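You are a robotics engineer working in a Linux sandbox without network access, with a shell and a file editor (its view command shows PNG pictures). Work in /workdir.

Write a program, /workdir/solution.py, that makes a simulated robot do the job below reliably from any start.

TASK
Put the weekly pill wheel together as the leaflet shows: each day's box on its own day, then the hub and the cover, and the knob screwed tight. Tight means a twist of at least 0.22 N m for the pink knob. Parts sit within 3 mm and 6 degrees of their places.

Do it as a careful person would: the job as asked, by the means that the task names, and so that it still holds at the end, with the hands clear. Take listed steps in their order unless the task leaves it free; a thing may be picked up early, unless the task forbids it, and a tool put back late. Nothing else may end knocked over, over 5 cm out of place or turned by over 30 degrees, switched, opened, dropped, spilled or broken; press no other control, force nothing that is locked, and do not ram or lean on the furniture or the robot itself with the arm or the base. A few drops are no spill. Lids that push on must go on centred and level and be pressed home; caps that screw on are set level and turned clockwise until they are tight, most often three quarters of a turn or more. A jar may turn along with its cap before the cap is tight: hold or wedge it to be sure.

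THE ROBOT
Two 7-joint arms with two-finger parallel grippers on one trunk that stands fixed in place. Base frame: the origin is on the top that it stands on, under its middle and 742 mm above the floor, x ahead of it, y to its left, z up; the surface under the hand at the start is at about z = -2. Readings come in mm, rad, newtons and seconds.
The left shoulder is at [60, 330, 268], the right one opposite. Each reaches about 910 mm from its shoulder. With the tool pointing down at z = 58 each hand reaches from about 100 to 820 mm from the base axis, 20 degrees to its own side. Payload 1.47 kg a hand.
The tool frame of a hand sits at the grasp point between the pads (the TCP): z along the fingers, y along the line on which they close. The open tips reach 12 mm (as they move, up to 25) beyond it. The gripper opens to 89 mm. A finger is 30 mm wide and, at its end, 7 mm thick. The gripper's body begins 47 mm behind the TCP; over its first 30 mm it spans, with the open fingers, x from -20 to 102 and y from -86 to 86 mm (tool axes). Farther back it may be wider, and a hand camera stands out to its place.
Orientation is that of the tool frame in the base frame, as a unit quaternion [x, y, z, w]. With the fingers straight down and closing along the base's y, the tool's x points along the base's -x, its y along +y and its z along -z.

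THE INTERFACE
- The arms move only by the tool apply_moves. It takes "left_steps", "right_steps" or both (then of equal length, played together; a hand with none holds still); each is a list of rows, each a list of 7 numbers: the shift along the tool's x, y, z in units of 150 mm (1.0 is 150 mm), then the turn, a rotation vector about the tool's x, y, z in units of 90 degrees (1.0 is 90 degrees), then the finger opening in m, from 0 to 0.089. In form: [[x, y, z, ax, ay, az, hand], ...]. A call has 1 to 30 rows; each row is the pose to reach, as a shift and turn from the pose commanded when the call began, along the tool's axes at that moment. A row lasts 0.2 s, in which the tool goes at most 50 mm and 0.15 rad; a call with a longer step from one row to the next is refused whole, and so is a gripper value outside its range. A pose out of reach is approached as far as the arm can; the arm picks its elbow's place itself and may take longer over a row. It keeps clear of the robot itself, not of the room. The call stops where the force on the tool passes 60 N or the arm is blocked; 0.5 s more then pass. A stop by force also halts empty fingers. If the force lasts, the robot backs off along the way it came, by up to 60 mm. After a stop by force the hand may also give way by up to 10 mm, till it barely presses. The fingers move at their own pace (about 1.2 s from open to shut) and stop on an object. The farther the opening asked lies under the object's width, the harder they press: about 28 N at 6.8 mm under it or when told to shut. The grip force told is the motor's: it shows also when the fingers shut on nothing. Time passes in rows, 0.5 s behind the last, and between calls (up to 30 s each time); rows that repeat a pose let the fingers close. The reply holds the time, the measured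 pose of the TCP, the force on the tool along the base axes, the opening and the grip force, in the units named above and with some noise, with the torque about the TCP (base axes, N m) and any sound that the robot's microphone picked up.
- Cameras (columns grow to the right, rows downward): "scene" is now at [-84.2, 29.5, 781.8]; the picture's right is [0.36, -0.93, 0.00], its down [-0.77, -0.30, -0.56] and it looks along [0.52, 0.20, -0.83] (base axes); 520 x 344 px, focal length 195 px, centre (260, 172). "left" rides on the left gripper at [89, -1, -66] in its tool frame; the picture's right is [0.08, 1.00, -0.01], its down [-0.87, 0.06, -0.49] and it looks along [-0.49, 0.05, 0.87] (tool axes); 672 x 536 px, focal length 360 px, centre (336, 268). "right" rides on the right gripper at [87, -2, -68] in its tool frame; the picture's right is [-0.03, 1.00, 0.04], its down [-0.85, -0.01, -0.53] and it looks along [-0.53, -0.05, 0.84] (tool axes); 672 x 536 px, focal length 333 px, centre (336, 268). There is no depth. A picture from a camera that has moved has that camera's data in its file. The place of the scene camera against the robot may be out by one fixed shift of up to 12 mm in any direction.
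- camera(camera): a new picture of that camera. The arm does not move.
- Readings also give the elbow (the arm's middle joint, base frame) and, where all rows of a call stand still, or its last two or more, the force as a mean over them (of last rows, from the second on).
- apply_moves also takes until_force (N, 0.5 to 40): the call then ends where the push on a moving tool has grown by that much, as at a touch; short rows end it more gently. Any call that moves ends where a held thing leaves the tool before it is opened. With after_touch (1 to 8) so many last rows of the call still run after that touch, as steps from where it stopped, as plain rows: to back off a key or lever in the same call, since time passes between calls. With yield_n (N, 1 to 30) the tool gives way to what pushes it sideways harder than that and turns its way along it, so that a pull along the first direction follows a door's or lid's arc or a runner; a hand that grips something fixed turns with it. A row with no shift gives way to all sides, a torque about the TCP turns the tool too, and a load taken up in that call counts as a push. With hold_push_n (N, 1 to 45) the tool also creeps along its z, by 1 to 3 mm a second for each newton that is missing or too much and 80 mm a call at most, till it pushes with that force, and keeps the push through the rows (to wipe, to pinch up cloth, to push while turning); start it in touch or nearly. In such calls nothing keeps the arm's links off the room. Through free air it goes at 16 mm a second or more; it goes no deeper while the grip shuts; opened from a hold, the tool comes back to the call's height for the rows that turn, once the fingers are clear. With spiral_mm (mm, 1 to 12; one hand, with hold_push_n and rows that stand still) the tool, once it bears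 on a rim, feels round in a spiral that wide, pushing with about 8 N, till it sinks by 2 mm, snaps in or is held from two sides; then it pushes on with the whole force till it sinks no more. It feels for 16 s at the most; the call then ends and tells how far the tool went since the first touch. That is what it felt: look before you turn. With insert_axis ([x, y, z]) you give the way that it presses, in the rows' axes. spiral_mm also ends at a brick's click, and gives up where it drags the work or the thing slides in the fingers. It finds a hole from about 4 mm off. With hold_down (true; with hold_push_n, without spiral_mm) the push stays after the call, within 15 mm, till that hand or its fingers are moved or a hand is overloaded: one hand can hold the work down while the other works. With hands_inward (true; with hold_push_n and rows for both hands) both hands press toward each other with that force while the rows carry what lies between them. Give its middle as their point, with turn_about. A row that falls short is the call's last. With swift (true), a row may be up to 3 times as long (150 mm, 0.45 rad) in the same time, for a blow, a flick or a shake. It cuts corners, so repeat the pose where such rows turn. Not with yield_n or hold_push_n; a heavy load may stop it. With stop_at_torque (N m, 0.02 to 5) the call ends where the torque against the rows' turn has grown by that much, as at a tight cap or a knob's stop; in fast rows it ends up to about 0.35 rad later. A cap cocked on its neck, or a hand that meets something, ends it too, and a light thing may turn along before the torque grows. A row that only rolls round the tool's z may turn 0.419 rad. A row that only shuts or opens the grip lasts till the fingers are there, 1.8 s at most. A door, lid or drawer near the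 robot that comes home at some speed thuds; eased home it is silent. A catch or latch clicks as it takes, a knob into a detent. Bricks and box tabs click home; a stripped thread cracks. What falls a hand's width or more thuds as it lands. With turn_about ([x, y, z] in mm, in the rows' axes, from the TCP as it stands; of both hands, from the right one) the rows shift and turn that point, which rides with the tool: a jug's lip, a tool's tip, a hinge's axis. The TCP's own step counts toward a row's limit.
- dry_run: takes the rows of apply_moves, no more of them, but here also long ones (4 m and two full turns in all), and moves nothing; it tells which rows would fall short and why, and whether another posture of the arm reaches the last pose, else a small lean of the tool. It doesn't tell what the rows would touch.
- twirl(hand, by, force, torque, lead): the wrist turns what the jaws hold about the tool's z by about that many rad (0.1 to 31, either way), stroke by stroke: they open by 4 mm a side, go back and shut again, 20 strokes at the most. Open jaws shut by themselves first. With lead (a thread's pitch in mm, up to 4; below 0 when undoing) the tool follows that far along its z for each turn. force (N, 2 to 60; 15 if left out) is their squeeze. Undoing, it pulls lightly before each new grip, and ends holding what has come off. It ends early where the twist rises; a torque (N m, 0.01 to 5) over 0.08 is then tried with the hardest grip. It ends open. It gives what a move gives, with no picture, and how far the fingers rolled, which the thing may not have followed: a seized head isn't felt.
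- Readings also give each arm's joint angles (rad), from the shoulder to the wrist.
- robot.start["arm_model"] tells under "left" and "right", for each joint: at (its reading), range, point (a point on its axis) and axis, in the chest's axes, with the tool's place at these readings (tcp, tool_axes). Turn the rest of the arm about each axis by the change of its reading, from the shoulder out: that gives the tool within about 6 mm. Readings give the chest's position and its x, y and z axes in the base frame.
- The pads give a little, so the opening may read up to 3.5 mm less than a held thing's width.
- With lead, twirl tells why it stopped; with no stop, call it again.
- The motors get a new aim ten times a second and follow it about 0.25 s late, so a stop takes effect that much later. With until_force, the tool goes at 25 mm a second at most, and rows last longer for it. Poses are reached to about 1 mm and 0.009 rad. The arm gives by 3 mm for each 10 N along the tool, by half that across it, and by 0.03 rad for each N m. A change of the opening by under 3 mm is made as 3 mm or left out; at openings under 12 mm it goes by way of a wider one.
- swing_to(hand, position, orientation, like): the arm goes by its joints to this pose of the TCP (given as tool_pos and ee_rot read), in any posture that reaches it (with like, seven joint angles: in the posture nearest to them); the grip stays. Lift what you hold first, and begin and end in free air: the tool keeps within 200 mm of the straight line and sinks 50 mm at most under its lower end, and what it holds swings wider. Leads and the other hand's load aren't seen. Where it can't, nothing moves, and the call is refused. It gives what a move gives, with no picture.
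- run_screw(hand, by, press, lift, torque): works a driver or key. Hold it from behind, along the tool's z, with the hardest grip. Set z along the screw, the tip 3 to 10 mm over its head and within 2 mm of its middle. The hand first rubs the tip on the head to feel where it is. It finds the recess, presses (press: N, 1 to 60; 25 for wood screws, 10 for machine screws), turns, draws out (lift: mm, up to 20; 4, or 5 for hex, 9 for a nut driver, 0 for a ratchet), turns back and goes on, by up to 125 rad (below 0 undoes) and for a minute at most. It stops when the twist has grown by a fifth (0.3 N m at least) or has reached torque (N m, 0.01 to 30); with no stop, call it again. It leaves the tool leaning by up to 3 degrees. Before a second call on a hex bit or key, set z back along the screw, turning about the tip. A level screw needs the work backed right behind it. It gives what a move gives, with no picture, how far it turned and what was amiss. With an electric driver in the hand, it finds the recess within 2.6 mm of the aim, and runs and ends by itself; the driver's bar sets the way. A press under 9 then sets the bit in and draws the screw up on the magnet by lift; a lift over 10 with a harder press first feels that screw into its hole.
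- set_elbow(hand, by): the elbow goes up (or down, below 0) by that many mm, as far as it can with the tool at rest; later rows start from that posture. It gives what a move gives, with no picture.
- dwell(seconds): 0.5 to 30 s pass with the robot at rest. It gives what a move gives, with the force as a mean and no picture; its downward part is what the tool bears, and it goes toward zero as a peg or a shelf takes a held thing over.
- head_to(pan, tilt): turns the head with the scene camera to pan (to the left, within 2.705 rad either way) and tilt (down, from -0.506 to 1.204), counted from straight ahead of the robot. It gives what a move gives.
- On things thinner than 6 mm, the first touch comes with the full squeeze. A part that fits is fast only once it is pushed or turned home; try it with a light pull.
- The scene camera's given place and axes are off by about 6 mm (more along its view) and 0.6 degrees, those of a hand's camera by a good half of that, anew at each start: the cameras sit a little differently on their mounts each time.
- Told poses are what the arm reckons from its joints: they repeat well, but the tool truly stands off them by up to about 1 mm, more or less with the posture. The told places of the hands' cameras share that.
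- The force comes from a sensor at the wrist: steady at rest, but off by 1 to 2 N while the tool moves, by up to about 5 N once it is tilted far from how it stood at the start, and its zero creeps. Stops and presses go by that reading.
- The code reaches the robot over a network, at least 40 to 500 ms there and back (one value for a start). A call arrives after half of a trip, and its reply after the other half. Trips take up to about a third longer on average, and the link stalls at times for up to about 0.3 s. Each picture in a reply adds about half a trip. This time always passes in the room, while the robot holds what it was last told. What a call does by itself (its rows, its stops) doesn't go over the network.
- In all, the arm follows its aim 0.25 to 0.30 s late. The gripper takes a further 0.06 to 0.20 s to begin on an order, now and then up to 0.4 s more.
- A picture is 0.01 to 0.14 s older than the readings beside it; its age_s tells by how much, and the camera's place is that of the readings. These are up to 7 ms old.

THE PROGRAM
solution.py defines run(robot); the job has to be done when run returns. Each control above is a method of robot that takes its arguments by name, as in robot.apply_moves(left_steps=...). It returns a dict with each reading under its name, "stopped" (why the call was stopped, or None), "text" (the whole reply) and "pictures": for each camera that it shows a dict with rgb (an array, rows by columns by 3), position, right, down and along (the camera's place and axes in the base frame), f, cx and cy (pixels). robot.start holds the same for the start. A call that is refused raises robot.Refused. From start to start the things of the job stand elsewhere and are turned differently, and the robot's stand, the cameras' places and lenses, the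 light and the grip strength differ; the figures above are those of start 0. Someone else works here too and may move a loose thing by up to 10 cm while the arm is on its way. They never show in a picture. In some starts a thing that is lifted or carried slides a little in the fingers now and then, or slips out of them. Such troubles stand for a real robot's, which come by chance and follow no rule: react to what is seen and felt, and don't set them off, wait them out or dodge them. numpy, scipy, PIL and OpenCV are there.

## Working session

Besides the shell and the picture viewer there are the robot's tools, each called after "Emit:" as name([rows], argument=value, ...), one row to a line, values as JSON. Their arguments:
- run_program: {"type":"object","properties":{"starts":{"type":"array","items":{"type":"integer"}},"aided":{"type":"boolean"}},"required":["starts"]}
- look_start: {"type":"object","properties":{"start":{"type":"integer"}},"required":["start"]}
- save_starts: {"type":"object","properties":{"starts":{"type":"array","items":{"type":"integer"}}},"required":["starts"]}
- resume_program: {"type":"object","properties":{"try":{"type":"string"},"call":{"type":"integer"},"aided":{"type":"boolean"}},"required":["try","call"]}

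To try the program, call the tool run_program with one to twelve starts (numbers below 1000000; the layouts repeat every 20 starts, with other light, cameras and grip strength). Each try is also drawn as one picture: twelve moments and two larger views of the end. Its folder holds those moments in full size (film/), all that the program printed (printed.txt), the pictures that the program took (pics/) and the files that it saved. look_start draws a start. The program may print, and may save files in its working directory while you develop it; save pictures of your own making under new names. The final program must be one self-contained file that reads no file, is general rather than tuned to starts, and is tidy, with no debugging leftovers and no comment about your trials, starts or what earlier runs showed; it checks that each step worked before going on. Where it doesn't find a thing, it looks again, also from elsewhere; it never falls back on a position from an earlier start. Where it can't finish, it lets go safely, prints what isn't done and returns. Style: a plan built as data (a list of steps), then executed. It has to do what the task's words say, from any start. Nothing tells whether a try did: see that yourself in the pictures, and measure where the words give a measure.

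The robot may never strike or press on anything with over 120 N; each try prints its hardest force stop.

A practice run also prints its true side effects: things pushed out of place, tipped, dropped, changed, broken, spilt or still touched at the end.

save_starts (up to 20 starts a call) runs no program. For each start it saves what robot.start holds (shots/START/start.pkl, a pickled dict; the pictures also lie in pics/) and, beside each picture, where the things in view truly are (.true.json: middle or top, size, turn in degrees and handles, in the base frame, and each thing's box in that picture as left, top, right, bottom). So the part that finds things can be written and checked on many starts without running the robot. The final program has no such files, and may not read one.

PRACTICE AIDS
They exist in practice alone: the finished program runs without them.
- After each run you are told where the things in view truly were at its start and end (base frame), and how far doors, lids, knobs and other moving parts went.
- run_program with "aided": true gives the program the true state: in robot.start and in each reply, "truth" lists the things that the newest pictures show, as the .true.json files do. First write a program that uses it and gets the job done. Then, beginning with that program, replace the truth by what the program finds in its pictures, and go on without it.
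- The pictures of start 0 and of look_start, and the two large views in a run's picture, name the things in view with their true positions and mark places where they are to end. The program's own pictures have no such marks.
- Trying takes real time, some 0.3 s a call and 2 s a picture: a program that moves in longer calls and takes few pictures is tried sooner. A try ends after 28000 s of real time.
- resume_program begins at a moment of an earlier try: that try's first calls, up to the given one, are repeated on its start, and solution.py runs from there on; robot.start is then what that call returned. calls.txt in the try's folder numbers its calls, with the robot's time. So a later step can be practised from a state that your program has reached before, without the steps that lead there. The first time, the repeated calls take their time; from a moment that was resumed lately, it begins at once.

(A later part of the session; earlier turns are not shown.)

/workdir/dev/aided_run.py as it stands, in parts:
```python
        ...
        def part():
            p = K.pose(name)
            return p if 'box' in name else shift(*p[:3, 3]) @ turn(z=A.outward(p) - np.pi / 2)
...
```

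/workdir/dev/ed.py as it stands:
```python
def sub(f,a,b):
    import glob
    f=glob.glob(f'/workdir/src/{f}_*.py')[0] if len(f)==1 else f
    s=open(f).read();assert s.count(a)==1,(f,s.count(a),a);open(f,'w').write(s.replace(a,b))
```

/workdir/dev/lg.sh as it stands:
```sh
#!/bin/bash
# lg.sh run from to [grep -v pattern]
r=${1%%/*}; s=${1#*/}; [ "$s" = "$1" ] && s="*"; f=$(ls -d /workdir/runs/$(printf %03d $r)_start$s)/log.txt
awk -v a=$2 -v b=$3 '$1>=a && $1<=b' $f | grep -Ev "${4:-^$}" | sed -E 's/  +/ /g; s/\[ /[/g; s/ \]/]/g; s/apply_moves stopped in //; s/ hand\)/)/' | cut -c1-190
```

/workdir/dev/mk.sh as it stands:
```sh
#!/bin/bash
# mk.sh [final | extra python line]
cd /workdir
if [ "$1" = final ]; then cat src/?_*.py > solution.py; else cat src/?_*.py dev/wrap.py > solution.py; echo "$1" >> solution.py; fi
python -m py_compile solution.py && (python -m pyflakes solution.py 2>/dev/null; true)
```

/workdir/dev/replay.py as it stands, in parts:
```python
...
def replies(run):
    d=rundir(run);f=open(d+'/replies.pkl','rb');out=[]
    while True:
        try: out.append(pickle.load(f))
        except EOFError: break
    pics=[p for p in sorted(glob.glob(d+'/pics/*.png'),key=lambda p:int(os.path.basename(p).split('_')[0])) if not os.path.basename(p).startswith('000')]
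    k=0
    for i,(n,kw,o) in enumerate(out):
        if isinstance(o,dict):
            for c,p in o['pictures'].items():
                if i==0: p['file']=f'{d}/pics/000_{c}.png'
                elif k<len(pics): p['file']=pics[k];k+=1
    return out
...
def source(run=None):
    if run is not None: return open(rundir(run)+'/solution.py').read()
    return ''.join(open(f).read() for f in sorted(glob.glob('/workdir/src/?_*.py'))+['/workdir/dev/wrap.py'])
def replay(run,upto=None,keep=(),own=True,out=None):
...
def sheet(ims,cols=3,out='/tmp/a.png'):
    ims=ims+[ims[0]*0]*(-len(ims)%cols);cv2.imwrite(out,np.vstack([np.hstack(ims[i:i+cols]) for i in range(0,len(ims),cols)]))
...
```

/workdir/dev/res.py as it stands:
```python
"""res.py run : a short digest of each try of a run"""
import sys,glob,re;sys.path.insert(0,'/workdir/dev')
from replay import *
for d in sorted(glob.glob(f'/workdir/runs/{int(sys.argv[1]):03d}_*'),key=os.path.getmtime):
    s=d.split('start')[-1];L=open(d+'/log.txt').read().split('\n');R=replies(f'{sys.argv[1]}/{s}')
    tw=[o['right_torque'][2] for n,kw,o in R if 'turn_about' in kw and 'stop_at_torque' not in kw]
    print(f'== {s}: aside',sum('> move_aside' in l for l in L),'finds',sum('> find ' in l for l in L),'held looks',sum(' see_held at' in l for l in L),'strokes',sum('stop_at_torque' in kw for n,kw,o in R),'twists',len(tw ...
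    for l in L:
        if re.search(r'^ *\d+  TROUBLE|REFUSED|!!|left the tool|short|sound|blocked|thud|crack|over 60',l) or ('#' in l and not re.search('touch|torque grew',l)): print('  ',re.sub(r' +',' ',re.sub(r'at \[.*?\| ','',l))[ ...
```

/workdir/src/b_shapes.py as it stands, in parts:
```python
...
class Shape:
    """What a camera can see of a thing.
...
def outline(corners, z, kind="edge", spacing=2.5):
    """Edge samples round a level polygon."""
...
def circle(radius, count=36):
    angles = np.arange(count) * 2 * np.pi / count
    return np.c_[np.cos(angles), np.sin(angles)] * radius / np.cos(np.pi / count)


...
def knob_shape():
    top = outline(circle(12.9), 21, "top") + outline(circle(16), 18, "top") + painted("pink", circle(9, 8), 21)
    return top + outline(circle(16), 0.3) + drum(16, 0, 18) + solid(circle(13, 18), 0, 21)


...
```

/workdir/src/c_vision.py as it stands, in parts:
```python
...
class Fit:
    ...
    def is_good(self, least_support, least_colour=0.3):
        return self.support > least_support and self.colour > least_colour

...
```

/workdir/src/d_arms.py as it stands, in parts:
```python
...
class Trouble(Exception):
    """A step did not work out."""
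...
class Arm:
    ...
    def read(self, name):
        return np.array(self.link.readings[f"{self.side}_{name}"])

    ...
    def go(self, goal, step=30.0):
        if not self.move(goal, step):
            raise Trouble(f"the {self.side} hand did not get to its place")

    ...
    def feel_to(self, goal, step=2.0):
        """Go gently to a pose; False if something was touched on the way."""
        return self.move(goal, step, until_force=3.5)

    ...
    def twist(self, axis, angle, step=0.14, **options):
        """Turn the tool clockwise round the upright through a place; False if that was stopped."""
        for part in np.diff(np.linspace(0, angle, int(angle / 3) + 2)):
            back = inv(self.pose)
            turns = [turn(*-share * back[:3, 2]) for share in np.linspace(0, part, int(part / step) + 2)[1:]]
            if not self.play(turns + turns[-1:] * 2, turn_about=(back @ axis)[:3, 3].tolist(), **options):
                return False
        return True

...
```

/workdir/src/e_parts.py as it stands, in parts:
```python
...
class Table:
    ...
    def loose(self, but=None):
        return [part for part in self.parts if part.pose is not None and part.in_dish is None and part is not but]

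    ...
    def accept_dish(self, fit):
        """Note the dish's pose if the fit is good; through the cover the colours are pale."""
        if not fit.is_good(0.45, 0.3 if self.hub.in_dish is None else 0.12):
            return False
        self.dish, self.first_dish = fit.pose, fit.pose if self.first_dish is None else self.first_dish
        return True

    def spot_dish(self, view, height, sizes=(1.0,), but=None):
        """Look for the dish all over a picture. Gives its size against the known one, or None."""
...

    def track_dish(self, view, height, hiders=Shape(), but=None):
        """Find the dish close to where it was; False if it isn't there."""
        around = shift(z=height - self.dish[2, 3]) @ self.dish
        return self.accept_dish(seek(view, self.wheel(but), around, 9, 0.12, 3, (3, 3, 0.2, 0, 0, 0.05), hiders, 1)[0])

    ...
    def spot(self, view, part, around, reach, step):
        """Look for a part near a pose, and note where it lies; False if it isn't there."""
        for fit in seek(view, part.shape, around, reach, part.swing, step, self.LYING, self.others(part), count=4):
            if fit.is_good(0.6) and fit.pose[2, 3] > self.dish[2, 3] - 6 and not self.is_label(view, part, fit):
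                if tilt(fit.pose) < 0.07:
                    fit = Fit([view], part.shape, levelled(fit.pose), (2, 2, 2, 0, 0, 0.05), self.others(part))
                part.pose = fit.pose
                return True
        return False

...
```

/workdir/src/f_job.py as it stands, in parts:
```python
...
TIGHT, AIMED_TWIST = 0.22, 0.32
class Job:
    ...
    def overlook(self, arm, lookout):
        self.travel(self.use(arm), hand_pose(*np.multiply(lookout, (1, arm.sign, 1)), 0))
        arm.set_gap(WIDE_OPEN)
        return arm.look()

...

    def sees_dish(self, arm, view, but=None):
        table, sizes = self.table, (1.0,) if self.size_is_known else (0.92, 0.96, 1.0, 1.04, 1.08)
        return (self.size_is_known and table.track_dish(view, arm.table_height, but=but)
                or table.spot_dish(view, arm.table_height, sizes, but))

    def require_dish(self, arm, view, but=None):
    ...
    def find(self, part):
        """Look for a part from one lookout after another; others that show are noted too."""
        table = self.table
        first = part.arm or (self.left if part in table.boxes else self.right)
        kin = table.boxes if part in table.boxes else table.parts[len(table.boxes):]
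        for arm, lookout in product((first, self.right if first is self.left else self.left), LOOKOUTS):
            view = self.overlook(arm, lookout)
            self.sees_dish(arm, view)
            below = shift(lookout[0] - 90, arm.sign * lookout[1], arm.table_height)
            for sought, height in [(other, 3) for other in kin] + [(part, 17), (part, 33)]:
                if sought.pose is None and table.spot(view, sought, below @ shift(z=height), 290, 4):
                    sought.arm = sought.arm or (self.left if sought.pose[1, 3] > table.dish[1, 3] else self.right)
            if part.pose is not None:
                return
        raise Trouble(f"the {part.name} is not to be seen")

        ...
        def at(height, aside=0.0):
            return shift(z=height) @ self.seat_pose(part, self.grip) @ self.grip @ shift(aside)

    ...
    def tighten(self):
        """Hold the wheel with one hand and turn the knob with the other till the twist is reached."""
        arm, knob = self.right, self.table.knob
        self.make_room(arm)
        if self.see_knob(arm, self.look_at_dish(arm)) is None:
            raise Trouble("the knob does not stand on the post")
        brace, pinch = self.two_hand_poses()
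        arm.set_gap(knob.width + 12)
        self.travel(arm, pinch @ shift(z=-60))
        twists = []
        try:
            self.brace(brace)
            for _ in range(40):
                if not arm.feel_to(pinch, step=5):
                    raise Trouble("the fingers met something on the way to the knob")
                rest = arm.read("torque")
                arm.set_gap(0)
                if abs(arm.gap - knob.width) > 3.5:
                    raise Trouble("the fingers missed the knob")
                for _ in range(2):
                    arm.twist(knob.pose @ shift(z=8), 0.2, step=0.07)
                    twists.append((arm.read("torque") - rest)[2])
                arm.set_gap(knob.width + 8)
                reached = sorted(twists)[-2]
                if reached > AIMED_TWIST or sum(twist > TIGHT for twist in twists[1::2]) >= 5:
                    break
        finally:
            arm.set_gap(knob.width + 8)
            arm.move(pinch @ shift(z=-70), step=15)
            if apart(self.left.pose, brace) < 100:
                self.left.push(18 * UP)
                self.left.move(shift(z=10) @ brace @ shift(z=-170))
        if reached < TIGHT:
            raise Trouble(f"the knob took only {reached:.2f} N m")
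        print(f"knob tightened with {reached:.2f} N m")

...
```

View /tmp/a.png

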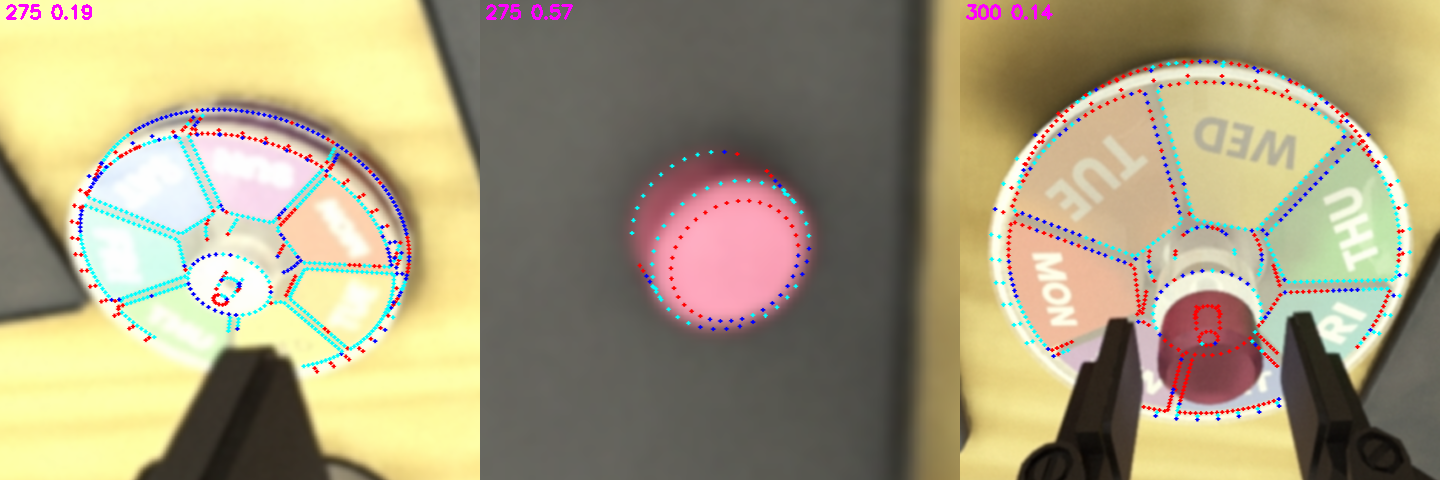

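```bash
cd /workdir && python - <<'EOF'
exec(open('dev/ed.py').read())
sub('b','''outline(circle(12.9), 21, "top")''','''outline(circle(12.9, 18), 21, "top", spacing=5)''')
sub('e','''        """Note the dish's pose if the fit is good; through the cover the colours are pale."""
        if not fit.is_good(0.45, 0.3 if self.hub.in_dish is None else 0.12):''','''        """Note the dish's pose if the fit is good; through the cover, edges and colours are pale."""
        if not (fit.is_good(0.5) if self.hub.in_dish is None else fit.is_good(0.34, 0.12)):''')
sub('e','''fit.is_good(0.6) and fit.pose''','''fit.is_good(0.55) and fit.pose''')
sub('d','''turns + turns[-1:] * 2, turn_about''','''turns, turn_about''')
sub('f','''    def sees_dish(self, arm, view, but=None):
        table, sizes = self.table, (1.0,) if self.size_is_known else (0.92, 0.96, 1.0, 1.04, 1.08)
        return (self.size_is_known and table.track_dish(view, arm.table_height, but=but)
                or table.spot_dish(view, arm.table_height, sizes, but))
''','''    def sees_dish(self, arm, view, but=None):
        table, sizes = self.table, (1.0,) if self.size_is_known else (0.92, 0.96, 1.0, 1.04, 1.08)
        return (self.size_is_known and table.track_dish(view, arm.table_height, but=but)
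                or table.spot_dish(view, arm.table_height, sizes, but))
''')
sub('f','''            for _ in range(40):
                if not arm.feel_to(pinch, step=5):
                    raise Trouble("the fingers met something on the way to the knob")
                rest''','''            if not arm.feel_to(pinch, step=5):
                raise Trouble("the fingers met something on the way to the knob")
            for _ in range(30):
                rest''')
sub('f','''                reached = sorted(twists)[-2]
                if reached > AIMED_TWIST or sum(twist > TIGHT for twist in twists[1::2]) >= 5:
                    break
''','''                reached.append(sorted(twists)[-2])
                if reached[-1] > AIMED_TWIST or sum(twist > TIGHT + 0.02 for twist in reached) > 4:
                    break
                arm.go(pinch)
''')
sub('f','''        twists = []
''','''        twists, reached = [], []
''')
sub('f','''        if reached < TIGHT:
            raise Trouble(f"the knob took only {reached:.2f} N m")
        print(f"knob tightened with {reached:.2f} N m")''','''        if reached[-1] < TIGHT:
            raise Trouble(f"the knob took only {reached[-1]:.2f} N m")
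        print(f"knob tightened with {reached[-1]:.2f} N m")''')
sub('f','''        view = self.overlook(arm, lookout)
            self.sees_dish(arm, view)''','''        view = self.overlook(arm, lookout)
            self.sees_dish(arm, view)''')
sub('e','''    def track_dish(self, view, height, hiders=Shape(), but=None):
        """Find the dish close to where it was; False if it isn't there."""
''','''    def track_dish(self, view, height, hiders=Shape(), but=None):
        """Find the dish close to where it was; False if it isn't there."""
        hiders = sum((part.shape.at(part.pose) for part in self.loose()), hiders)
''')
EOF
dev/mk.sh
```

```text
(no output)
```

Emit:
run_program(starts=[16,4,6,13], aided=true)

```text
start 16: the program ran to its end; ended at 909 s after 508 calls; force stops 0; side effects: none; picture: runs/042_start16/film.png
truly, at the start (base frame, mm): pill wheel dish middle [303.0, 67.0, 20.0], turned -134.0 degrees; red day box middle [464.0, 233.0, 8.0], turned -147.0 degrees; orange day box middle [292.0, 219.0, 8.0], turned 87.0 degrees; yellow day box middle [360.0, 342.0, 8.0], turned 122.0 degrees; green day box middle [309.0, 308.0, 8.0], turned -106.0 degrees; teal day box middle [435.0, 350.0, 8.0], turned 84.0 degrees; blue day box middle [360.0, 237.0, 8.0], turned -177.0 degrees; purple day box middle [357.0, 410.0, 8.0], turned -105.0 degrees; gray hub middle [294.0, -309.0, 9.0], turned 124.0 degrees; clear cover middle [337.0, -180.0, 6.0], turned 4.0 degrees; pink knob middle [389.0, -323.0, 5.0], turned 134.0 degrees; pill wheel leaflet middle [623.0, 58.0, 124.0], turned -87.0 degrees; cover tray middle [341.0, -209.0, -3.0], turned -86.0 degrees; day box tray middle [370.0, 328.0, -3.0], turned -89.0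 degrees
truly, at the end (base frame, mm): pill wheel dish middle [301.0, 72.0, 20.0], turned -142.0 degrees; red day box middle [272.0, 108.0, 9.0], turned -142.0 degrees; orange day box middle [312.0, 118.0, 9.0], turned 167.0 degrees; yellow day box middle [343.0, 92.0, 9.0], turned 115.0 degrees; green day box middle [343.0, 51.0, 9.0], turned 63.0 degrees; teal day box middle [311.0, 26.0, 9.0], turned 12.0 degrees; blue day box middle [271.0, 36.0, 9.0], turned -39.0 degrees; purple day box middle [254.0, 72.0, 9.0], turned -90.0 degrees; clear cover middle [300.0, 72.0, 27.0], turned 27.0 degrees; pink knob middle [301.0, 72.0, 47.0], turned -173.0 degrees; day box tray middle [370.0, 328.0, -3.0], turned -89.0 degrees; cover tray middle [341.0, -204.0, -3.0], turned -86.0 degrees; blue pajama top middle [324.0, 601.0, 21.0], its own corners (two of the hem, then the upper outer ends) [[348.0, 612.0, 4.0], [325.0, 620.0, -7.0], [258.0, 685.0, -7.0], [357.0, 503.0, 7.0]], the middle of its top edge [274.0, 580.0, -7.0], 22% lying open
calibrate left: the dish is not where it was
calibrate left: the dish is not where it was
install hub: the fingers missed the hub
knob tightened with 0.28 N m
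the pill wheel is put together

start 4: the program ran to its end; ended at 845 s after 441 calls; force stops 0; side effects: none; picture: runs/042_start4/film.png
truly, at the start (base frame, mm): pill wheel dish middle [265.0, 75.0, 28.0], turned -122.0 degrees; red day box middle [301.0, 415.0, 14.0], turned 101.0 degrees; orange day box middle [305.0, 349.0, 14.0], turned -10.0 degrees; yellow day box middle [296.0, 252.0, 14.0], turned -112.0 degrees; green day box middle [235.0, 356.0, 14.0], turned 173.0 degrees; teal day box middle [218.0, 277.0, 14.0], turned 173.0 degrees; blue day box middle [361.0, 263.0, 14.0], turned 45.0 degrees; purple day box middle [393.0, 331.0, 14.0], turned -173.0 degrees; gray hub middle [192.0, -358.0, 15.0], turned 177.0 degrees; clear cover middle [253.0, -219.0, 12.0], turned -34.0 degrees; pink knob middle [306.0, -352.0, 11.0], turned 74.0 degrees; pill wheel leaflet middle [547.0, 18.0, 128.0], turned -96.0 degrees; day box tray middle [297.0, 342.0, 1.0], turned -100.0 degrees; cover tray middle [251.0, -261.0, 1.0], turned -93.0 degrees; blue pajama top middle [320.0, 586.0, 25.0], its own corners (two of the hem, then the upper outer ends) [[345.0, 593.0, 7.0], [323.0, 604.0, -3.0], [266.0, 677.0, -4.0], [340.0, 484.0, 11.0]], the middle of its top edge [267.0, 571.0, -3.0], 22% lying open
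truly, at the end (base frame, mm): pill wheel dish middle [262.0, 81.0, 28.0], turned -121.0 degrees; red day box middle [214.0, 109.0, 15.0], turned -121.0 degrees; orange day box middle [255.0, 135.0, 15.0], turned -173.0 degrees; yellow day box middle [300.0, 120.0, 15.0], turned 137.0 degrees; green day box middle [317.0, 76.0, 15.0], turned 85.0 degrees; teal day box middle [291.0, 35.0, 15.0], turned 33.0 degrees; blue day box middle [245.0, 29.0, 15.0], turned -19.0 degrees; purple day box middle [211.0, 61.0, 15.0], turned -70.0 degrees; clear cover middle [262.0, 80.0, 36.0], turned 6.0 degrees; pink knob middle [262.0, 81.0, 59.0], turned -162.0 degrees; day box tray middle [297.0, 342.0, 1.0], turned -100.0 degrees; cover tray middle [251.0, -261.0, 1.0], turned -93.0 degrees; blue pajama top middle [320.0, 586.0, 25.0], its own corners (two of the hem, then the upper outer ends) [[345.0, 593.0, 7.0], [323.0, 604.0, -3.0], [266.0, 677.0, -4.0], [340.0, 484.0, 11.0]], the middle of its top edge [267.0, 571.0, -3.0], 22% lying open; pill wheel leaflet middle [547.0, 18.0, 128.0], turned -96.0 degrees
install green box: the green box slipped out of the fingers
knob tightened with 0.33 N m
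the pill wheel is put together

start 6: the program ran to its end; ended at 755 s after 433 calls; force stops 0; side effects: none; picture: runs/042_start6/film.png
truly, at the start (base frame, mm): pill wheel dish middle [261.0, -19.0, 25.0], turned -16.0 degrees; red day box middle [308.0, 155.0, 12.0], turned 74.0 degrees; orange day box middle [379.0, 226.0, 12.0], turned 35.0 degrees; yellow day box middle [232.0, 246.0, 12.0], turned 68.0 degrees; green day box middle [397.0, 127.0, 12.0], turned -119.0 degrees; teal day box middle [235.0, 131.0, 12.0], turned 160.0 degrees; blue day box middle [305.0, 219.0, 12.0], turned 23.0 degrees; purple day box middle [325.0, 318.0, 12.0], turned -135.0 degrees; gray hub middle [204.0, -383.0, 13.0], turned 30.0 degrees; clear cover middle [288.0, -254.0, 10.0], turned 41.0 degrees; pink knob middle [305.0, -368.0, 10.0], turned -62.0 degrees; pill wheel leaflet middle [541.0, -19.0, 127.0], turned -95.0 degrees; day box tray middle [311.0, 230.0, 0.0], turned -92.0 degrees; cover tray middle [281.0, -292.0, 0.0], turned -90.0 degrees
truly, at the end (base frame, mm): pill wheel dish middle [261.0, -15.0, 25.0], turned -34.0 degrees; red day box middle [232.0, -58.0, 13.0], turned -35.0 degrees; orange day box middle [209.0, -20.0, 13.0], turned -86.0 degrees; yellow day box middle [226.0, 22.0, 13.0], turned -138.0 degrees; green day box middle [269.0, 37.0, 13.0], turned 171.0 degrees; teal day box middle [306.0, 11.0, 13.0], turned 120.0 degrees; blue day box middle [309.0, -35.0, 13.0], turned 68.0 degrees; purple day box middle [277.0, -66.0, 13.0], turned 18.0 degrees; gray hub middle [261.0, -16.0, 14.0], turned 113.0 degrees; clear cover middle [261.0, -16.0, 33.0], turned 53.0 degrees; pink knob middle [261.0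, -15.0, 55.0], turned 125.0 degrees; cover tray middle [281.0, -292.0, 0.0], turned -90.0 degrees; blue pajama top middle [311.0, 532.0, 24.0], its own corners (two of the hem, then the upper outer ends) [[337.0, 540.0, 7.0], [315.0, 551.0, -4.0], [256.0, 624.0, -4.0], [332.0, 431.0, 10.0]], the middle of its top edge [259.0, 517.0, -4.0], 22% lying open; day box tray middle [311.0, 230.0, 0.0], turned -92.0 degrees; pill wheel leaflet middle [541.0, -19.0, 127.0], turned -95.0 degrees
install cover: the dish is not where it was
screw_on: the dish is not where it was
knob tightened with 0.39 N m
the pill wheel is put together

start 13: the program ran to its end; ended at 651 s after 389 calls; force stops 0; side effects: none; picture: runs/042_start13/film.png
truly, at the start (base frame, mm): pill wheel dish middle [261.0, -96.0, 24.0], turned 112.0 degrees; red day box middle [325.0, 186.0, 11.0], turned 113.0 degrees; orange day box middle [263.0, 195.0, 11.0], turned -86.0 degrees; yellow day box middle [242.0, 109.0, 11.0], turned 70.0 degrees; green day box middle [393.0, 199.0, 11.0], turned -94.0 degrees; teal day box middle [396.0, 78.0, 11.0], turned -89.0 degrees; blue day box middle [330.0, 288.0, 11.0], turned 159.0 degrees; purple day box middle [316.0, 87.0, 11.0], turned 39.0 degrees; gray hub middle [210.0, -459.0, 12.0], turned -15.0 degrees; clear cover middle [259.0, -327.0, 9.0], turned 165.0 degrees; pink knob middle [307.0, -434.0, 9.0], turned -167.0 degrees; cover tray middle [277.0, -351.0, 0.0], turned -92.0 degrees; day box tray middle [324.0, 191.0, -1.0], turned -97.0 degrees; pill wheel leaflet middle [544.0, -106.0, 127.0], turned -97.0 degrees
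truly, at the end (base frame, mm): pill wheel dish middle [261.0, -97.0, 24.0], turned 112.0 degrees; red day box middle [307.0, -78.0, 12.0], turned 112.0 degrees; orange day box middle [305.0, -121.0, 12.0], turned 61.0 degrees; yellow day box middle [269.0, -146.0, 12.0], turned 9.0 degrees; green day box middle [228.0, -134.0, 12.0], turned -43.0 degrees; teal day box middle [212.0, -94.0, 12.0], turned -93.0 degrees; blue day box middle [233.0, -57.0, 12.0], turned -146.0 degrees; purple day box middle [275.0, -49.0, 12.0], turned 164.0 degrees; gray hub middle [261.0, -97.0, 13.0], turned 63.0 degrees; clear cover middle [261.0, -96.0, 31.0], turned -146.0 degrees; pink knob middle [309.0, -435.0, 9.0], turned -167.0 degrees; pill wheel leaflet middle [544.0, -106.0, 127.0], turned -97.0 degrees; blue pajama top middle [301.0, 474.0, 24.0], its own corners (two of the hem, then the upper outer ends) [[326.0, 482.0, 6.0], [304.0, 492.0, -4.0], [245.0, 564.0, -5.0], [323.0, 372.0, 10.0]], the middle of its top edge [249.0, 457.0, -4.0], 22% lying open; day box tray middle [324.0, 191.0, -1.0], turned -97.0 degrees; cover tray middle [277.0, -351.0, 0.0], turned -92.0 degrees
screw_on: the dish is not where it was
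screw_on: the dish is not where it was
screw_on: the dish is not where it was
screw_on: the dish is not where it was
screw_on: the dish is not where it was
screw_on: the dish is not where it was
not done: screw_on, tighten, inspect
```

```bash
cd /workdir && python dev/res.py 42; for s in 16 4 6 13; do echo == $s; grep -B4 -E '^ *[0-9]+  TROUBLE' runs/042_start$s/log.txt | grep -v TROUBLE | sed -E 's/  +/ /g; s/\[ /[/g' | cut -c1-170 | head -12; done
```

```text
== 13: aside 0 finds 8 held looks 27 strokes 0 twists 0 []
    254 TROUBLE screw_on the dish is not where it was
    279 TROUBLE screw_on the dish is not where it was
    304 TROUBLE screw_on the dish is not where it was
    329 TROUBLE screw_on the dish is not where it was
    354 TROUBLE screw_on the dish is not where it was
    379 TROUBLE screw_on the dish is not where it was
== 6: aside 1 finds 3 held looks 25 strokes 18 twists 12 [0.14, 0.08, 0.23, 0.2, 0.26, 0.16, 0.4, 0.39]
    252 TROUBLE install the dish is not where it was
    278 TROUBLE screw_on the dish is not where it was
== 4: aside 3 finds 4 held looks 27 strokes 13 twists 8 [0.08, 0.04, 0.11, -0.07, 0.19, 0.09, 0.34, 0.4]
    57 # apply_moves stopped in row 15 (left hand): the held thing left the tool 
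    57 TROUBLE install the green box slipped out of the fingers
== 16: aside 0 finds 4 held looks 27 strokes 19 twists 30 [0.05, 0.22, 0.06, 0.23, 0.03, 0.25, 0.04, 0.25]
    24 TROUBLE calibrate the dish is not where it was
    34 TROUBLE calibrate the dish is not where it was
    235 TROUBLE install the fingers missed the hub
    497 # apply_moves stopped in row 3 (left hand): the held thing left the tool 
== 16
 21 track_dish False at [306. 66.5 -1.9] tilt 0.0/0 err [3. -0.5 6.1] -0.2 yaw -134.0 scores 47/94 43/100
 21 spot_dish 1.00 at [301.2 64.1 -2.5] tilt 0.0/0 err [-1.8 -2.9 5.5] -0.2 yaw -134.0 scores 94/100 43/93 41/86 32/40
 24 track_dish False at [301.2 64.1 -2.5] tilt 0.0/0 err [-1.8 -2.9 5.5] -0.2 yaw -134.0 scores 42/94 39/99
 24 spot_dish None at [301.2 64.1 -2.5] tilt 0.0/0 err [-1.8 -2.9 5.5] -0.2 yaw -134.0 scores 49/98 52/91 39/82 32/47
--
 31 track_dish False at [305.4 66.4 -2.5] tilt 0.0/0 err [2.4 -0.6 5.5] -0.2 yaw -134.0 scores 45/93 36/99
 31 spot_dish 1.00 at [301.2 64.3 -2.2] tilt 0.0/0 err [-1.8 -2.7 5.8] -0.2 yaw -134.0 scores 91/100 45/100 18/22
 34 track_dish False at [301.2 64.3 -2.2] tilt 0.0/0 err [-1.8 -2.7 5.8] -0.2 yaw -134.0 scores 42/96 38/99
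 34 spot_dish None at [301.2 64.3 -2.2] tilt 0.0/0 err [-1.8 -2.7 5.8] -0.2 yaw -134.0 scores 50/99 52/93 41/80 32/47
--
 228 spot cover True at [335.9 -179.5 -5.4] tilt 0.0/0 err [-1.1 0.5 -1.4] scores 82/100 44/100 13/100
 228 spot knob True at [387.5 -322.4 -4.3] tilt 0.0/0 err [-1.5 0.6 -0.3] yaw 134.0 scores 77/100 76/100 15/11
== 4
 45 # apply_moves stopped in row 10 (left hand): touch 
 50 spot green box True at [492.5 344.2 -4.6] tilt 0.0/0 err [0.5 0.2 0.4] -0.5 scores 89/100 45/100
 54 pick green box lean 0.00 True roll -0.04 gap -0.06 room 22.30
 57 # apply_moves stopped in row 15 (left hand): the held thing left the tool 
== 6
 248 track_dish True at [262.2 -20.5 -5.4] tilt 0.0/0 err [0.2 0.5 -0.4] 1.2 yaw -16.0 scores 70/13
 248 see_held at [262.2 -20.7 62. ] tilt 0.4/0 err [0.2 0.4 1. ] in tool [-0.7 0.4 38.2] misfit [0.16 39.87 0.01] sc 0.88 scores 88/100 87/100 86/100 64/100
 252 track_dish False at [262.2 -20.5 -5.4] tilt 0.0/0 err [0.2 0.5 -0.4] 1.2 yaw -16.0 scores 70/9
--
 275 see_held at [261.5 -24.1 65.7] tilt 0.3/0 err [-0.5 0.9 -0.3] yaw 128.0 in tool [-1.1 -0.1 30.3] misfit [3.91 20.98 0.01] sc 0.75 scores 76/100 75/100 41/100
 277 # apply_moves stopped in row 14 (right hand): touch 
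 278 track_dish False at [262.2 -20.2 -5.2] tilt 0.0/0 err [0.2 -0.2 -0.2] 52.6 yaw -16.0 scores 45/11
== 13
 246 spot knob True at [306.8 -434.5 -1.9] tilt 0.0/0 err [-0.2 -0.5 0.1] yaw -167.0 scores 87/100 86/100 31/100
 250 pick knob lean 0.00 True roll -0.12 gap -0.50 room 70.09
 254 track_dish False at [260.1 -97.4 -5.8] tilt 0.0/0 err [-0.9 -0.4 0.2] 0.2 yaw 112.0 scores 65/9
--
 271 spot knob True at [306.4 -434.4 -1.8] tilt 0.0/0 err [-0.6 -0.4 0.2] yaw -168.0 scores 86/100 30/100
 275 pick knob lean 0.00 True roll -0.11 gap -0.50 room 65.63
 279 track_dish False at [260.3 -97.8 -5.8] tilt 0.0/0 err [-0.7 -0.8 0.2] 0.2 yaw 112.0 scores 67/12
--
 296 spot knob True at [306.4 -434.2 -1.6] tilt 0.0/0 err [-0.6 -0.2 0.4] yaw -168.0 scores 86/100 27/100
 300 pick knob lean 0.00 True roll -0.13 gap -0.50 room 66.60
 304 track_dish False at [260.3 -97.8 -5.8] tilt 0.0/0 err [-0.7 -0.8 0.2] 0.2 yaw 112.0 scores 67/9
--
```

```bash
cd /workdir && python - <<'EOF'
import sys;sys.path.insert(0,'/workdir/dev')
from replay import *
ims=[]
for r,cs in(('42/13',[254]),('42/6',[252,278]),('42/16',[231]),('42/4',[60,61,62,63,64,65,66,67])):
    R=replies(r)
    for c in cs:
        for p in R[c][2]['pictures'].values():
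            im=cv2.resize(cv2.imread(p['file']),(504,402),interpolation=cv2.INTER_AREA);cv2.putText(im,f'{r} {c}',(5,18),0,.6,(255,0,255),2);ims.append(im)
sheet(ims[:6])
EOF
dev/lg.sh 42/16 231 243; dev/lg.sh 42/4 54 72 track_dish;  dev/lg.sh 42/16 400 500 'see_held|track_dish|see_knob' | sed -E 's/twist True F \[[^]]*\] T \[[^ ]* [^ ]* /[/' | awk '{printf "%s | ", $0; if (NR%6==0) print ""}'
```

```text
 231 spot hub True at [292.9 -309.2 -4.6] tilt 0.0/0 err [-1.1 -0.2 -0.6] scores 91/100 20/100
 235 TROUBLE pick the fingers missed the hub
 235 TROUBLE install the fingers missed the hub
 235 > recover t=393.4
 236 > find_dish right t=395.3
 239 track_dish True at [303.9 66.3 -8.8] tilt 0.0/0 err [-0.1 0.3 -0.8] 0.0 yaw -136.0 scores 81/90
 239 > install hub t=400.7
 242 spot hub False none (true ([361.0, -297.0, 9.0], 0)) scores 13/100 11/100 9/100
 242 > find hub t=404.7
 54 pick green box lean 0.00 True roll -0.04 gap -0.06 room 22.30
 57 # row 15 (left): the held thing left the tool 
 57 TROUBLE install the green box slipped out of the fingers
 57 > recover t=123.9
 58 > find_dish left t=125.2
 61 > install green box t=129.9
 61 > find green box t=129.9
 63 spot green box False none (true ([317.0, 76.0, 22.0], 17)) scores 54/99 52/100 48/100 40/94
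 63 spot green box False none (true ([317.0, 76.0, 22.0], 17)) scores 53/100 52/100 47/100 44/99
 63 spot green box False none (true ([317.0, 76.0, 22.0], 17)) scores 51/100 50/98 36/100
 65 spot green box False none (true ([317.0, 76.0, 22.0], 17)) scores 47/100 42/100 40/100
 65 spot green box False none (true ([317.0, 76.0, 22.0], 17)) scores 51/92 45/100 39/100 41/95
 65 spot green box False none (true ([317.0, 76.0, 22.0], 17)) scores 42/100 37/100 42/89 43/78
 67 spot green box True at [314.3 78.3 2.4] tilt 9.0/17 err [-1.6 0.4 2.4] 1.5 scores 83/100 58/100 44/100 43/97
 70 spot green box True at [315.7 79.1 7.3] tilt 14.0/17 err [-0.4 -0.3 7.3] 0.4 scores 79/100 45/100 43/100
 401 > tighten t=746.7 |  410 > brace t=761.1 |  414 # row 5 (left): touch  |  423 [0.] [-28.0, -143.0] |  424 [-0.03] [-39.0, -143.0] |  428 [0.] [-51.0, -143.0] | 
 429 [0.03] [-62.0, -143.0] |  433 [0.09] [-74.0, -143.0] |  434 [0.09] [-86.0, -143.0] |  438 [0.09] [-98.0, -143.0] |  439 [0.07] [-110.0, -143.0] |  443 [0.13] [-121.0, -143.0] | 
 444 [0.13] [-131.0, -143.0] |  448 [0.13] [-134.0, -143.0] |  449 [0.16] [-144.0, -143.0] |  453 [0.1] [-144.0, -143.0] |  454 [0.18] [-145.0, -143.0] |  458 [0.13] [-146.0, -143.0] | 
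 459 [0.16] [-146.0, -143.0] |  463 [0.12] [-147.0, -143.0] |  464 [0.09] [-148.0, -143.0] |  468 [0.07] [-152.0, -143.0] |  469 [0.09] [-152.0, -143.0] |  473 [0.24] [-161.0, -143.0] | 
 474 [0.21] [-167.0, -144.0] |  478 [0.05] [-167.0, -143.0] |  479 [0.22] [-172.0, -144.0] |  483 [0.06] [-172.0, -143.0] |  484 [0.23] [-174.0, -144.0] |  488 [0.03] [-174.0, -144.0] | 
 489 [0.25] [-174.0, -144.0] |  493 [0.04] [-174.0, -144.0] |  494 [0.25] [-175.0, -144.0] |  497 # row 3 (left): the held thing left the tool  |  498 > inspect t=894.5 | 
```

View /tmp/a.png

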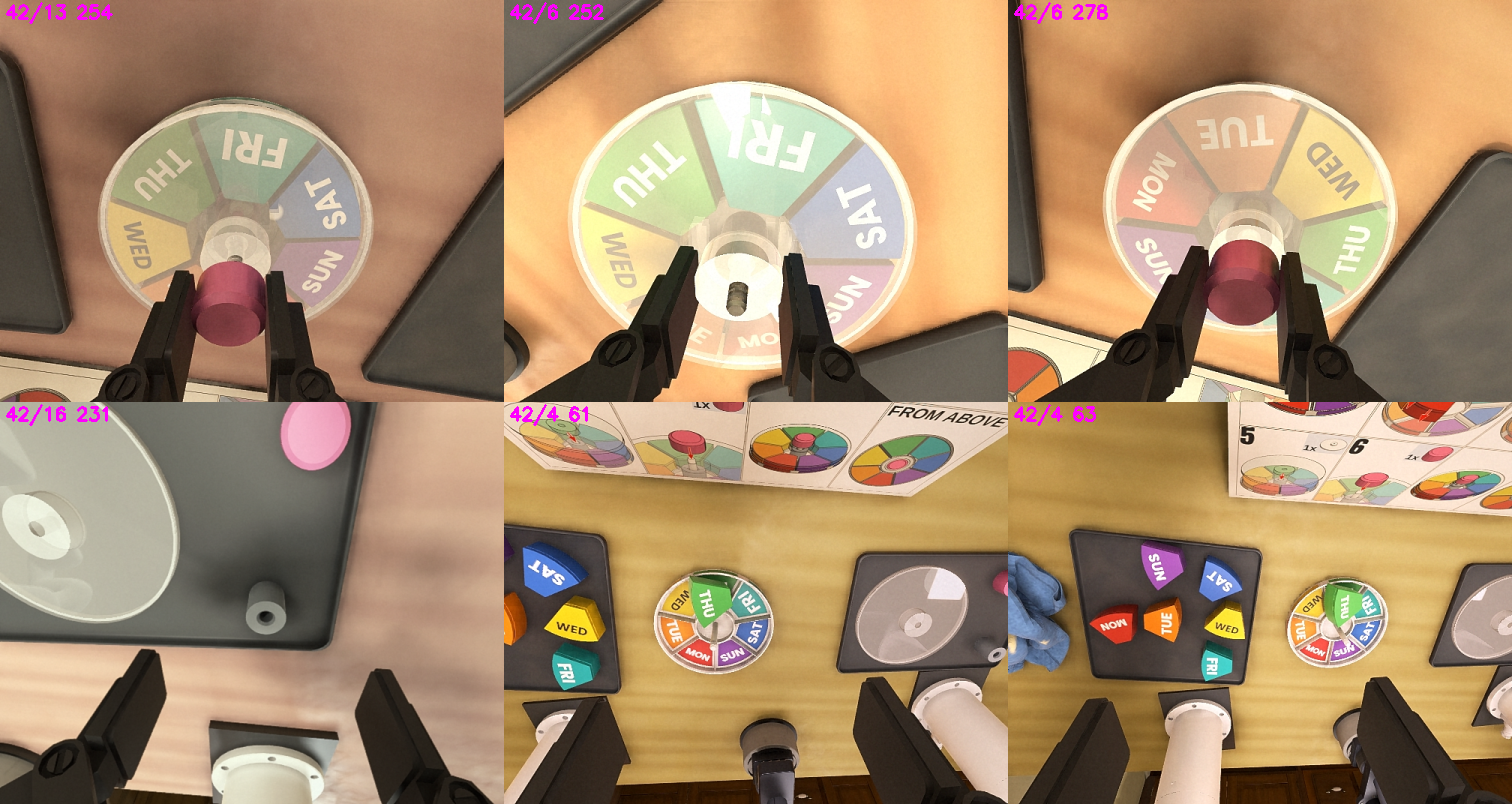

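```bash
cd /workdir && wc -l src/* && cat src/a_*.py src/b_*.py
```

```text
   83 src/a_geometry.py
  147 src/b_shapes.py
  175 src/c_vision.py
  130 src/d_arms.py
  200 src/e_parts.py
  515 src/f_job.py
 1250 total
"""Put the weekly pill wheel together: seven day boxes, hub, cover, and the knob screwed tight.

Lengths are in mm, angles in rad, poses are 4 x 4 matrices in the base frame. Things are found
by fitting their outlines to the edges and colours in the pictures.
"""
from collections import namedtuple
from contextlib import suppress
from functools import cached_property
from itertools import product

import cv2
import numpy as np
from numpy.linalg import inv, norm
from scipy.spatial.transform import Rotation

UP = np.array([0.0, 0.0, 1.0])


# ---------------------------------------------------------------------------------- poses

def shift(x=0.0, y=0.0, z=0.0):
    pose = np.eye(4)
    pose[:3, 3] = x, y, z
    return pose


def turn(x=0.0, y=0.0, z=0.0):
    pose = np.eye(4)
    pose[:3, :3] = cv2.Rodrigues(np.array([x, y, z], float))[0]
    return pose


def grow(factor):
    return np.diag([factor, factor, factor, 1.0])


def nudge(six):
    return shift(*six[:3]) @ turn(*six[3:6])


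def rotvec(pose):
    return Rotation.from_matrix(pose[:3, :3]).as_rotvec()


def wrap(angle):
    return (angle + np.pi) % (2 * np.pi) - np.pi


def bearing(vector):
    return np.arctan2(vector[1], vector[0])


def unit(vectors):
    return vectors / np.maximum(norm(vectors, axis=-1, keepdims=True), 1e-9)


def tilt(pose):
    return np.arccos(np.clip(pose[2, 2], -1, 1))


def lean_and_heading(pose):
    """Split a turn into a lean of its z axis (rotation vector) and a heading about that axis."""
    lean = unit(np.cross(UP, pose[:3, 2])) * tilt(pose)
    return lean, bearing((turn(*-lean) @ pose)[:3, 0])


def apart(a, b):
    return norm(a[:3, 3] - b[:3, 3])


DOWN = turn(x=np.pi)


def hand_pose(x, y, z, heading):
    """Fingers straight down, the hand's camera standing out toward heading."""
    return shift(x, y, z) @ turn(z=heading) @ DOWN


def tip_reach(gap):
    """How far the finger tips stand beyond the TCP; they swing on 55 mm links."""
    return np.sqrt(55.0 ** 2 - (gap / 2 - 9.0) ** 2) - 30.0


# ---------------------------------------------------------------------------------- shapes

class Shape:
    """What a camera can see of a thing.

    samples: for each a point, the direction of its edge and, on a round flank, the normal.
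    kinds: for each sample a spot's colour, or "top" (an edge that shows from all sides), "foot" (one that is
    easily mistaken for those behind it) or "edge".
    solids: convex bodies, each given by its bounding planes.
    """
    EDGES = ("top", "edge", "foot")

    def __init__(self, samples=(), kinds="edge", solids=()):
        self.samples = np.reshape(samples, (-1, 3, 4))
        self.kinds, self.solids = np.broadcast_to(kinds, len(self.samples)), list(solids)

    def __add__(self, other):
        return Shape(np.r_[self.samples, other.samples], np.r_[self.kinds, other.kinds], self.solids + other.solids)

    def at(self, pose):
        back = inv(pose)
        return Shape(self.samples @ pose.T, self.kinds, [planes @ back for planes in self.solids])

    @property
    def plain(self):
        chosen = np.isin(self.kinds, ("top", "edge"))
        return Shape(self.samples[chosen], self.kinds[chosen], self.solids)

    @property
    def edges(self):
        return self.samples[np.isin(self.kinds, self.EDGES)]

    @property
    def spots(self):
        return {kind: self.samples[self.kinds == kind] for kind in np.setdiff1d(self.kinds, self.EDGES)}

    def distance(self, points):
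        """About how far each point lies outside the solids."""
        return np.min([np.full(len(points), 999.0)] + [(points @ planes.T).max(1) for planes in self.solids], axis=0)


def outline(corners, z, kind="edge", spacing=2.5):
    """Edge samples round a level polygon."""
    samples = []
    for a, b in zip(corners, np.roll(corners, -1, axis=0)):
        count = max(1, round(norm(b - a) / spacing))
        samples += [[[*(a + (b - a) * (i + 0.5) / count), z, 1], [*unit(b - a), 0, 0], [0] * 4] for i in range(count)]
    return Shape(samples, kind)


def uprights(corners, low, high, flank=False):
    """Upright edges at a polygon's corners; those of a round flank show only against the background."""
    return Shape([[[*corner, z, 1], [0, 0, 1, 0], [*unit(corner) * flank, 0, 0]]
                  for corner in corners for z in np.arange(low + 2, high - 1, 3.0)])


def painted(colour, places, z):
    return Shape([[[x, y, z, 1], [0] * 4, [0] * 4] for x, y in places], colour)


def solid(corners, low, high):
    normals = unit(np.roll(corners, -1, axis=0) - corners) @ [[0, -1], [1, 0]]
    sides = np.c_[normals, np.zeros(len(corners)), -(normals * corners).sum(1)]
    return Shape(solids=[np.r_[sides, [[0, 0, 1, -high], [0, 0, -1, low]]]])


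def circle(radius, count=36):
    angles = np.arange(count) * 2 * np.pi / count
    return np.c_[np.cos(angles), np.sin(angles)] * radius / np.cos(np.pi / count)


def oblong(x0, x1, y0, y1):
    return np.array([[x0, y0], [x1, y0], [x1, y1], [x0, y1]], float)


def drum(radius, low, high):
    return uprights(circle(radius), low, high, flank=True) + solid(circle(radius, 18), low, high)


# The wheel at its nominal size; its true size is measured. The days run clockwise from Monday, along x.
DAYS = ("red", "orange", "yellow", "green", "teal", "blue", "purple")
SECTOR = 2 * np.pi / len(DAYS)
WHEEL_RADIUS, FLOOR, LIDS, COVER_PLATE, POST_TOP, BOX_MIDDLE = 78.0, 5.0, 32.0, 36.5, 60.0, 50.55
BESIDE_LETTERS = [(35, 0), (39, 8), (39, -8), (44, 0), (45, 13), (45, -13), (66, 13), (66, -13)]


def wedge(inner, outer, inset):
    """A day's outline: flat inside, round outside, its sides set in from the rays between the days."""
    half_width = inner * np.tan(SECTOR / 2) - inset / np.cos(SECTOR / 2)
    angles = np.linspace(-1, 1, 9) * (SECTOR / 2 - np.arcsin(inset / outer))
    return np.r_[[[inner, -half_width]], outer * np.c_[np.cos(angles), np.sin(angles)], [[inner, half_width]]]


def day_turn(colour):
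    return turn(z=-SECTOR * DAYS.index(colour))


def label_shape(colour):
    """A day's coloured label on the dish's floor."""
    return (outline(wedge(31, 71.6, 4.1), 5.1, "top") + painted(colour, BESIDE_LETTERS, 5.1)).at(day_turn(colour))


def dish_shape():
    shape = outline(circle(77.7, 96), 15.1) + outline(circle(24.2, 60), 13) + outline(circle(3.1, 12), POST_TOP)
    shape += drum(4, FLOOR, POST_TOP - 1.5) + solid(circle(77, 21), -40, FLOOR - 1)
    for day in range(7):
        shape += solid(oblong(24.3, 26.3, -12, 12), 0, 13).at(turn(z=day * SECTOR))
        shape += solid(oblong(26, 75, -1, 1), 0, 13).at(turn(z=(day + 0.5) * SECTOR))
    for third in range(21):
        shape += solid(oblong(74.3, 77.3, -11.7, 11.7), 0, 14.5).at(turn(z=third * SECTOR / 3))
    return shape


def box_shape(colour):
    corners = wedge(27.6, 73.5, 1.9)
    shape = outline(corners, 27, "top") + outline(corners, 1, "foot") + uprights(corners[[0, 1, -2, -1]], 2, 24)
    return (shape + solid(corners, 0, 27) + painted(colour, BESIDE_LETTERS, 27)).at(shift(-BOX_MIDDLE))


def hub_shape():
    return outline(circle(13), 28, "top") + outline(circle(6, 18), 28, "top") + outline(circle(13), 0) + drum(13, 0, 28)


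def cover_shape():
    boss = outline(circle(19), 22, "top") + outline(circle(4.5, 18), 22, "top") + solid(circle(19, 18), 10, 22)
    return boss + outline(circle(77.8, 48), 6, "top", spacing=10) + outline(circle(75.2, 48), 6, spacing=10)


def knob_shape():
    top = outline(circle(12.9, 18), 21, "top", spacing=5) + outline(circle(16), 18, "top") + painted("pink", circle(9, 8), 21)
    return top + outline(circle(16), 0.3) + drum(16, 0, 18) + solid(circle(13, 18), 0, 21)


def leaflet_shape():
    """The leaflet's face with its last drawing, leaning away from the middle of its foot."""
    face = oblong(0, 297, -210, 210)
    lines = outline(face, 0, "top", spacing=10) + outline(circle(45) + (62, -150), 0, "top", spacing=10)
    paper = painted("white", product((6, 120, 250), range(-200, 201, 100)), 0)
    return (lines + paper + solid(face, -300, 0)).at(turn(y=np.radians(-62)))


def finger_shape(gap):
    tip, pad = tip_reach(gap), gap / 2
    finger = solid(oblong(-15, 15, pad, pad + 14), tip - 42, tip) + solid(oblong(-18, 18, pad + 4, 86), -50, tip - 20)
    return finger + finger.at(turn(z=np.pi))
```

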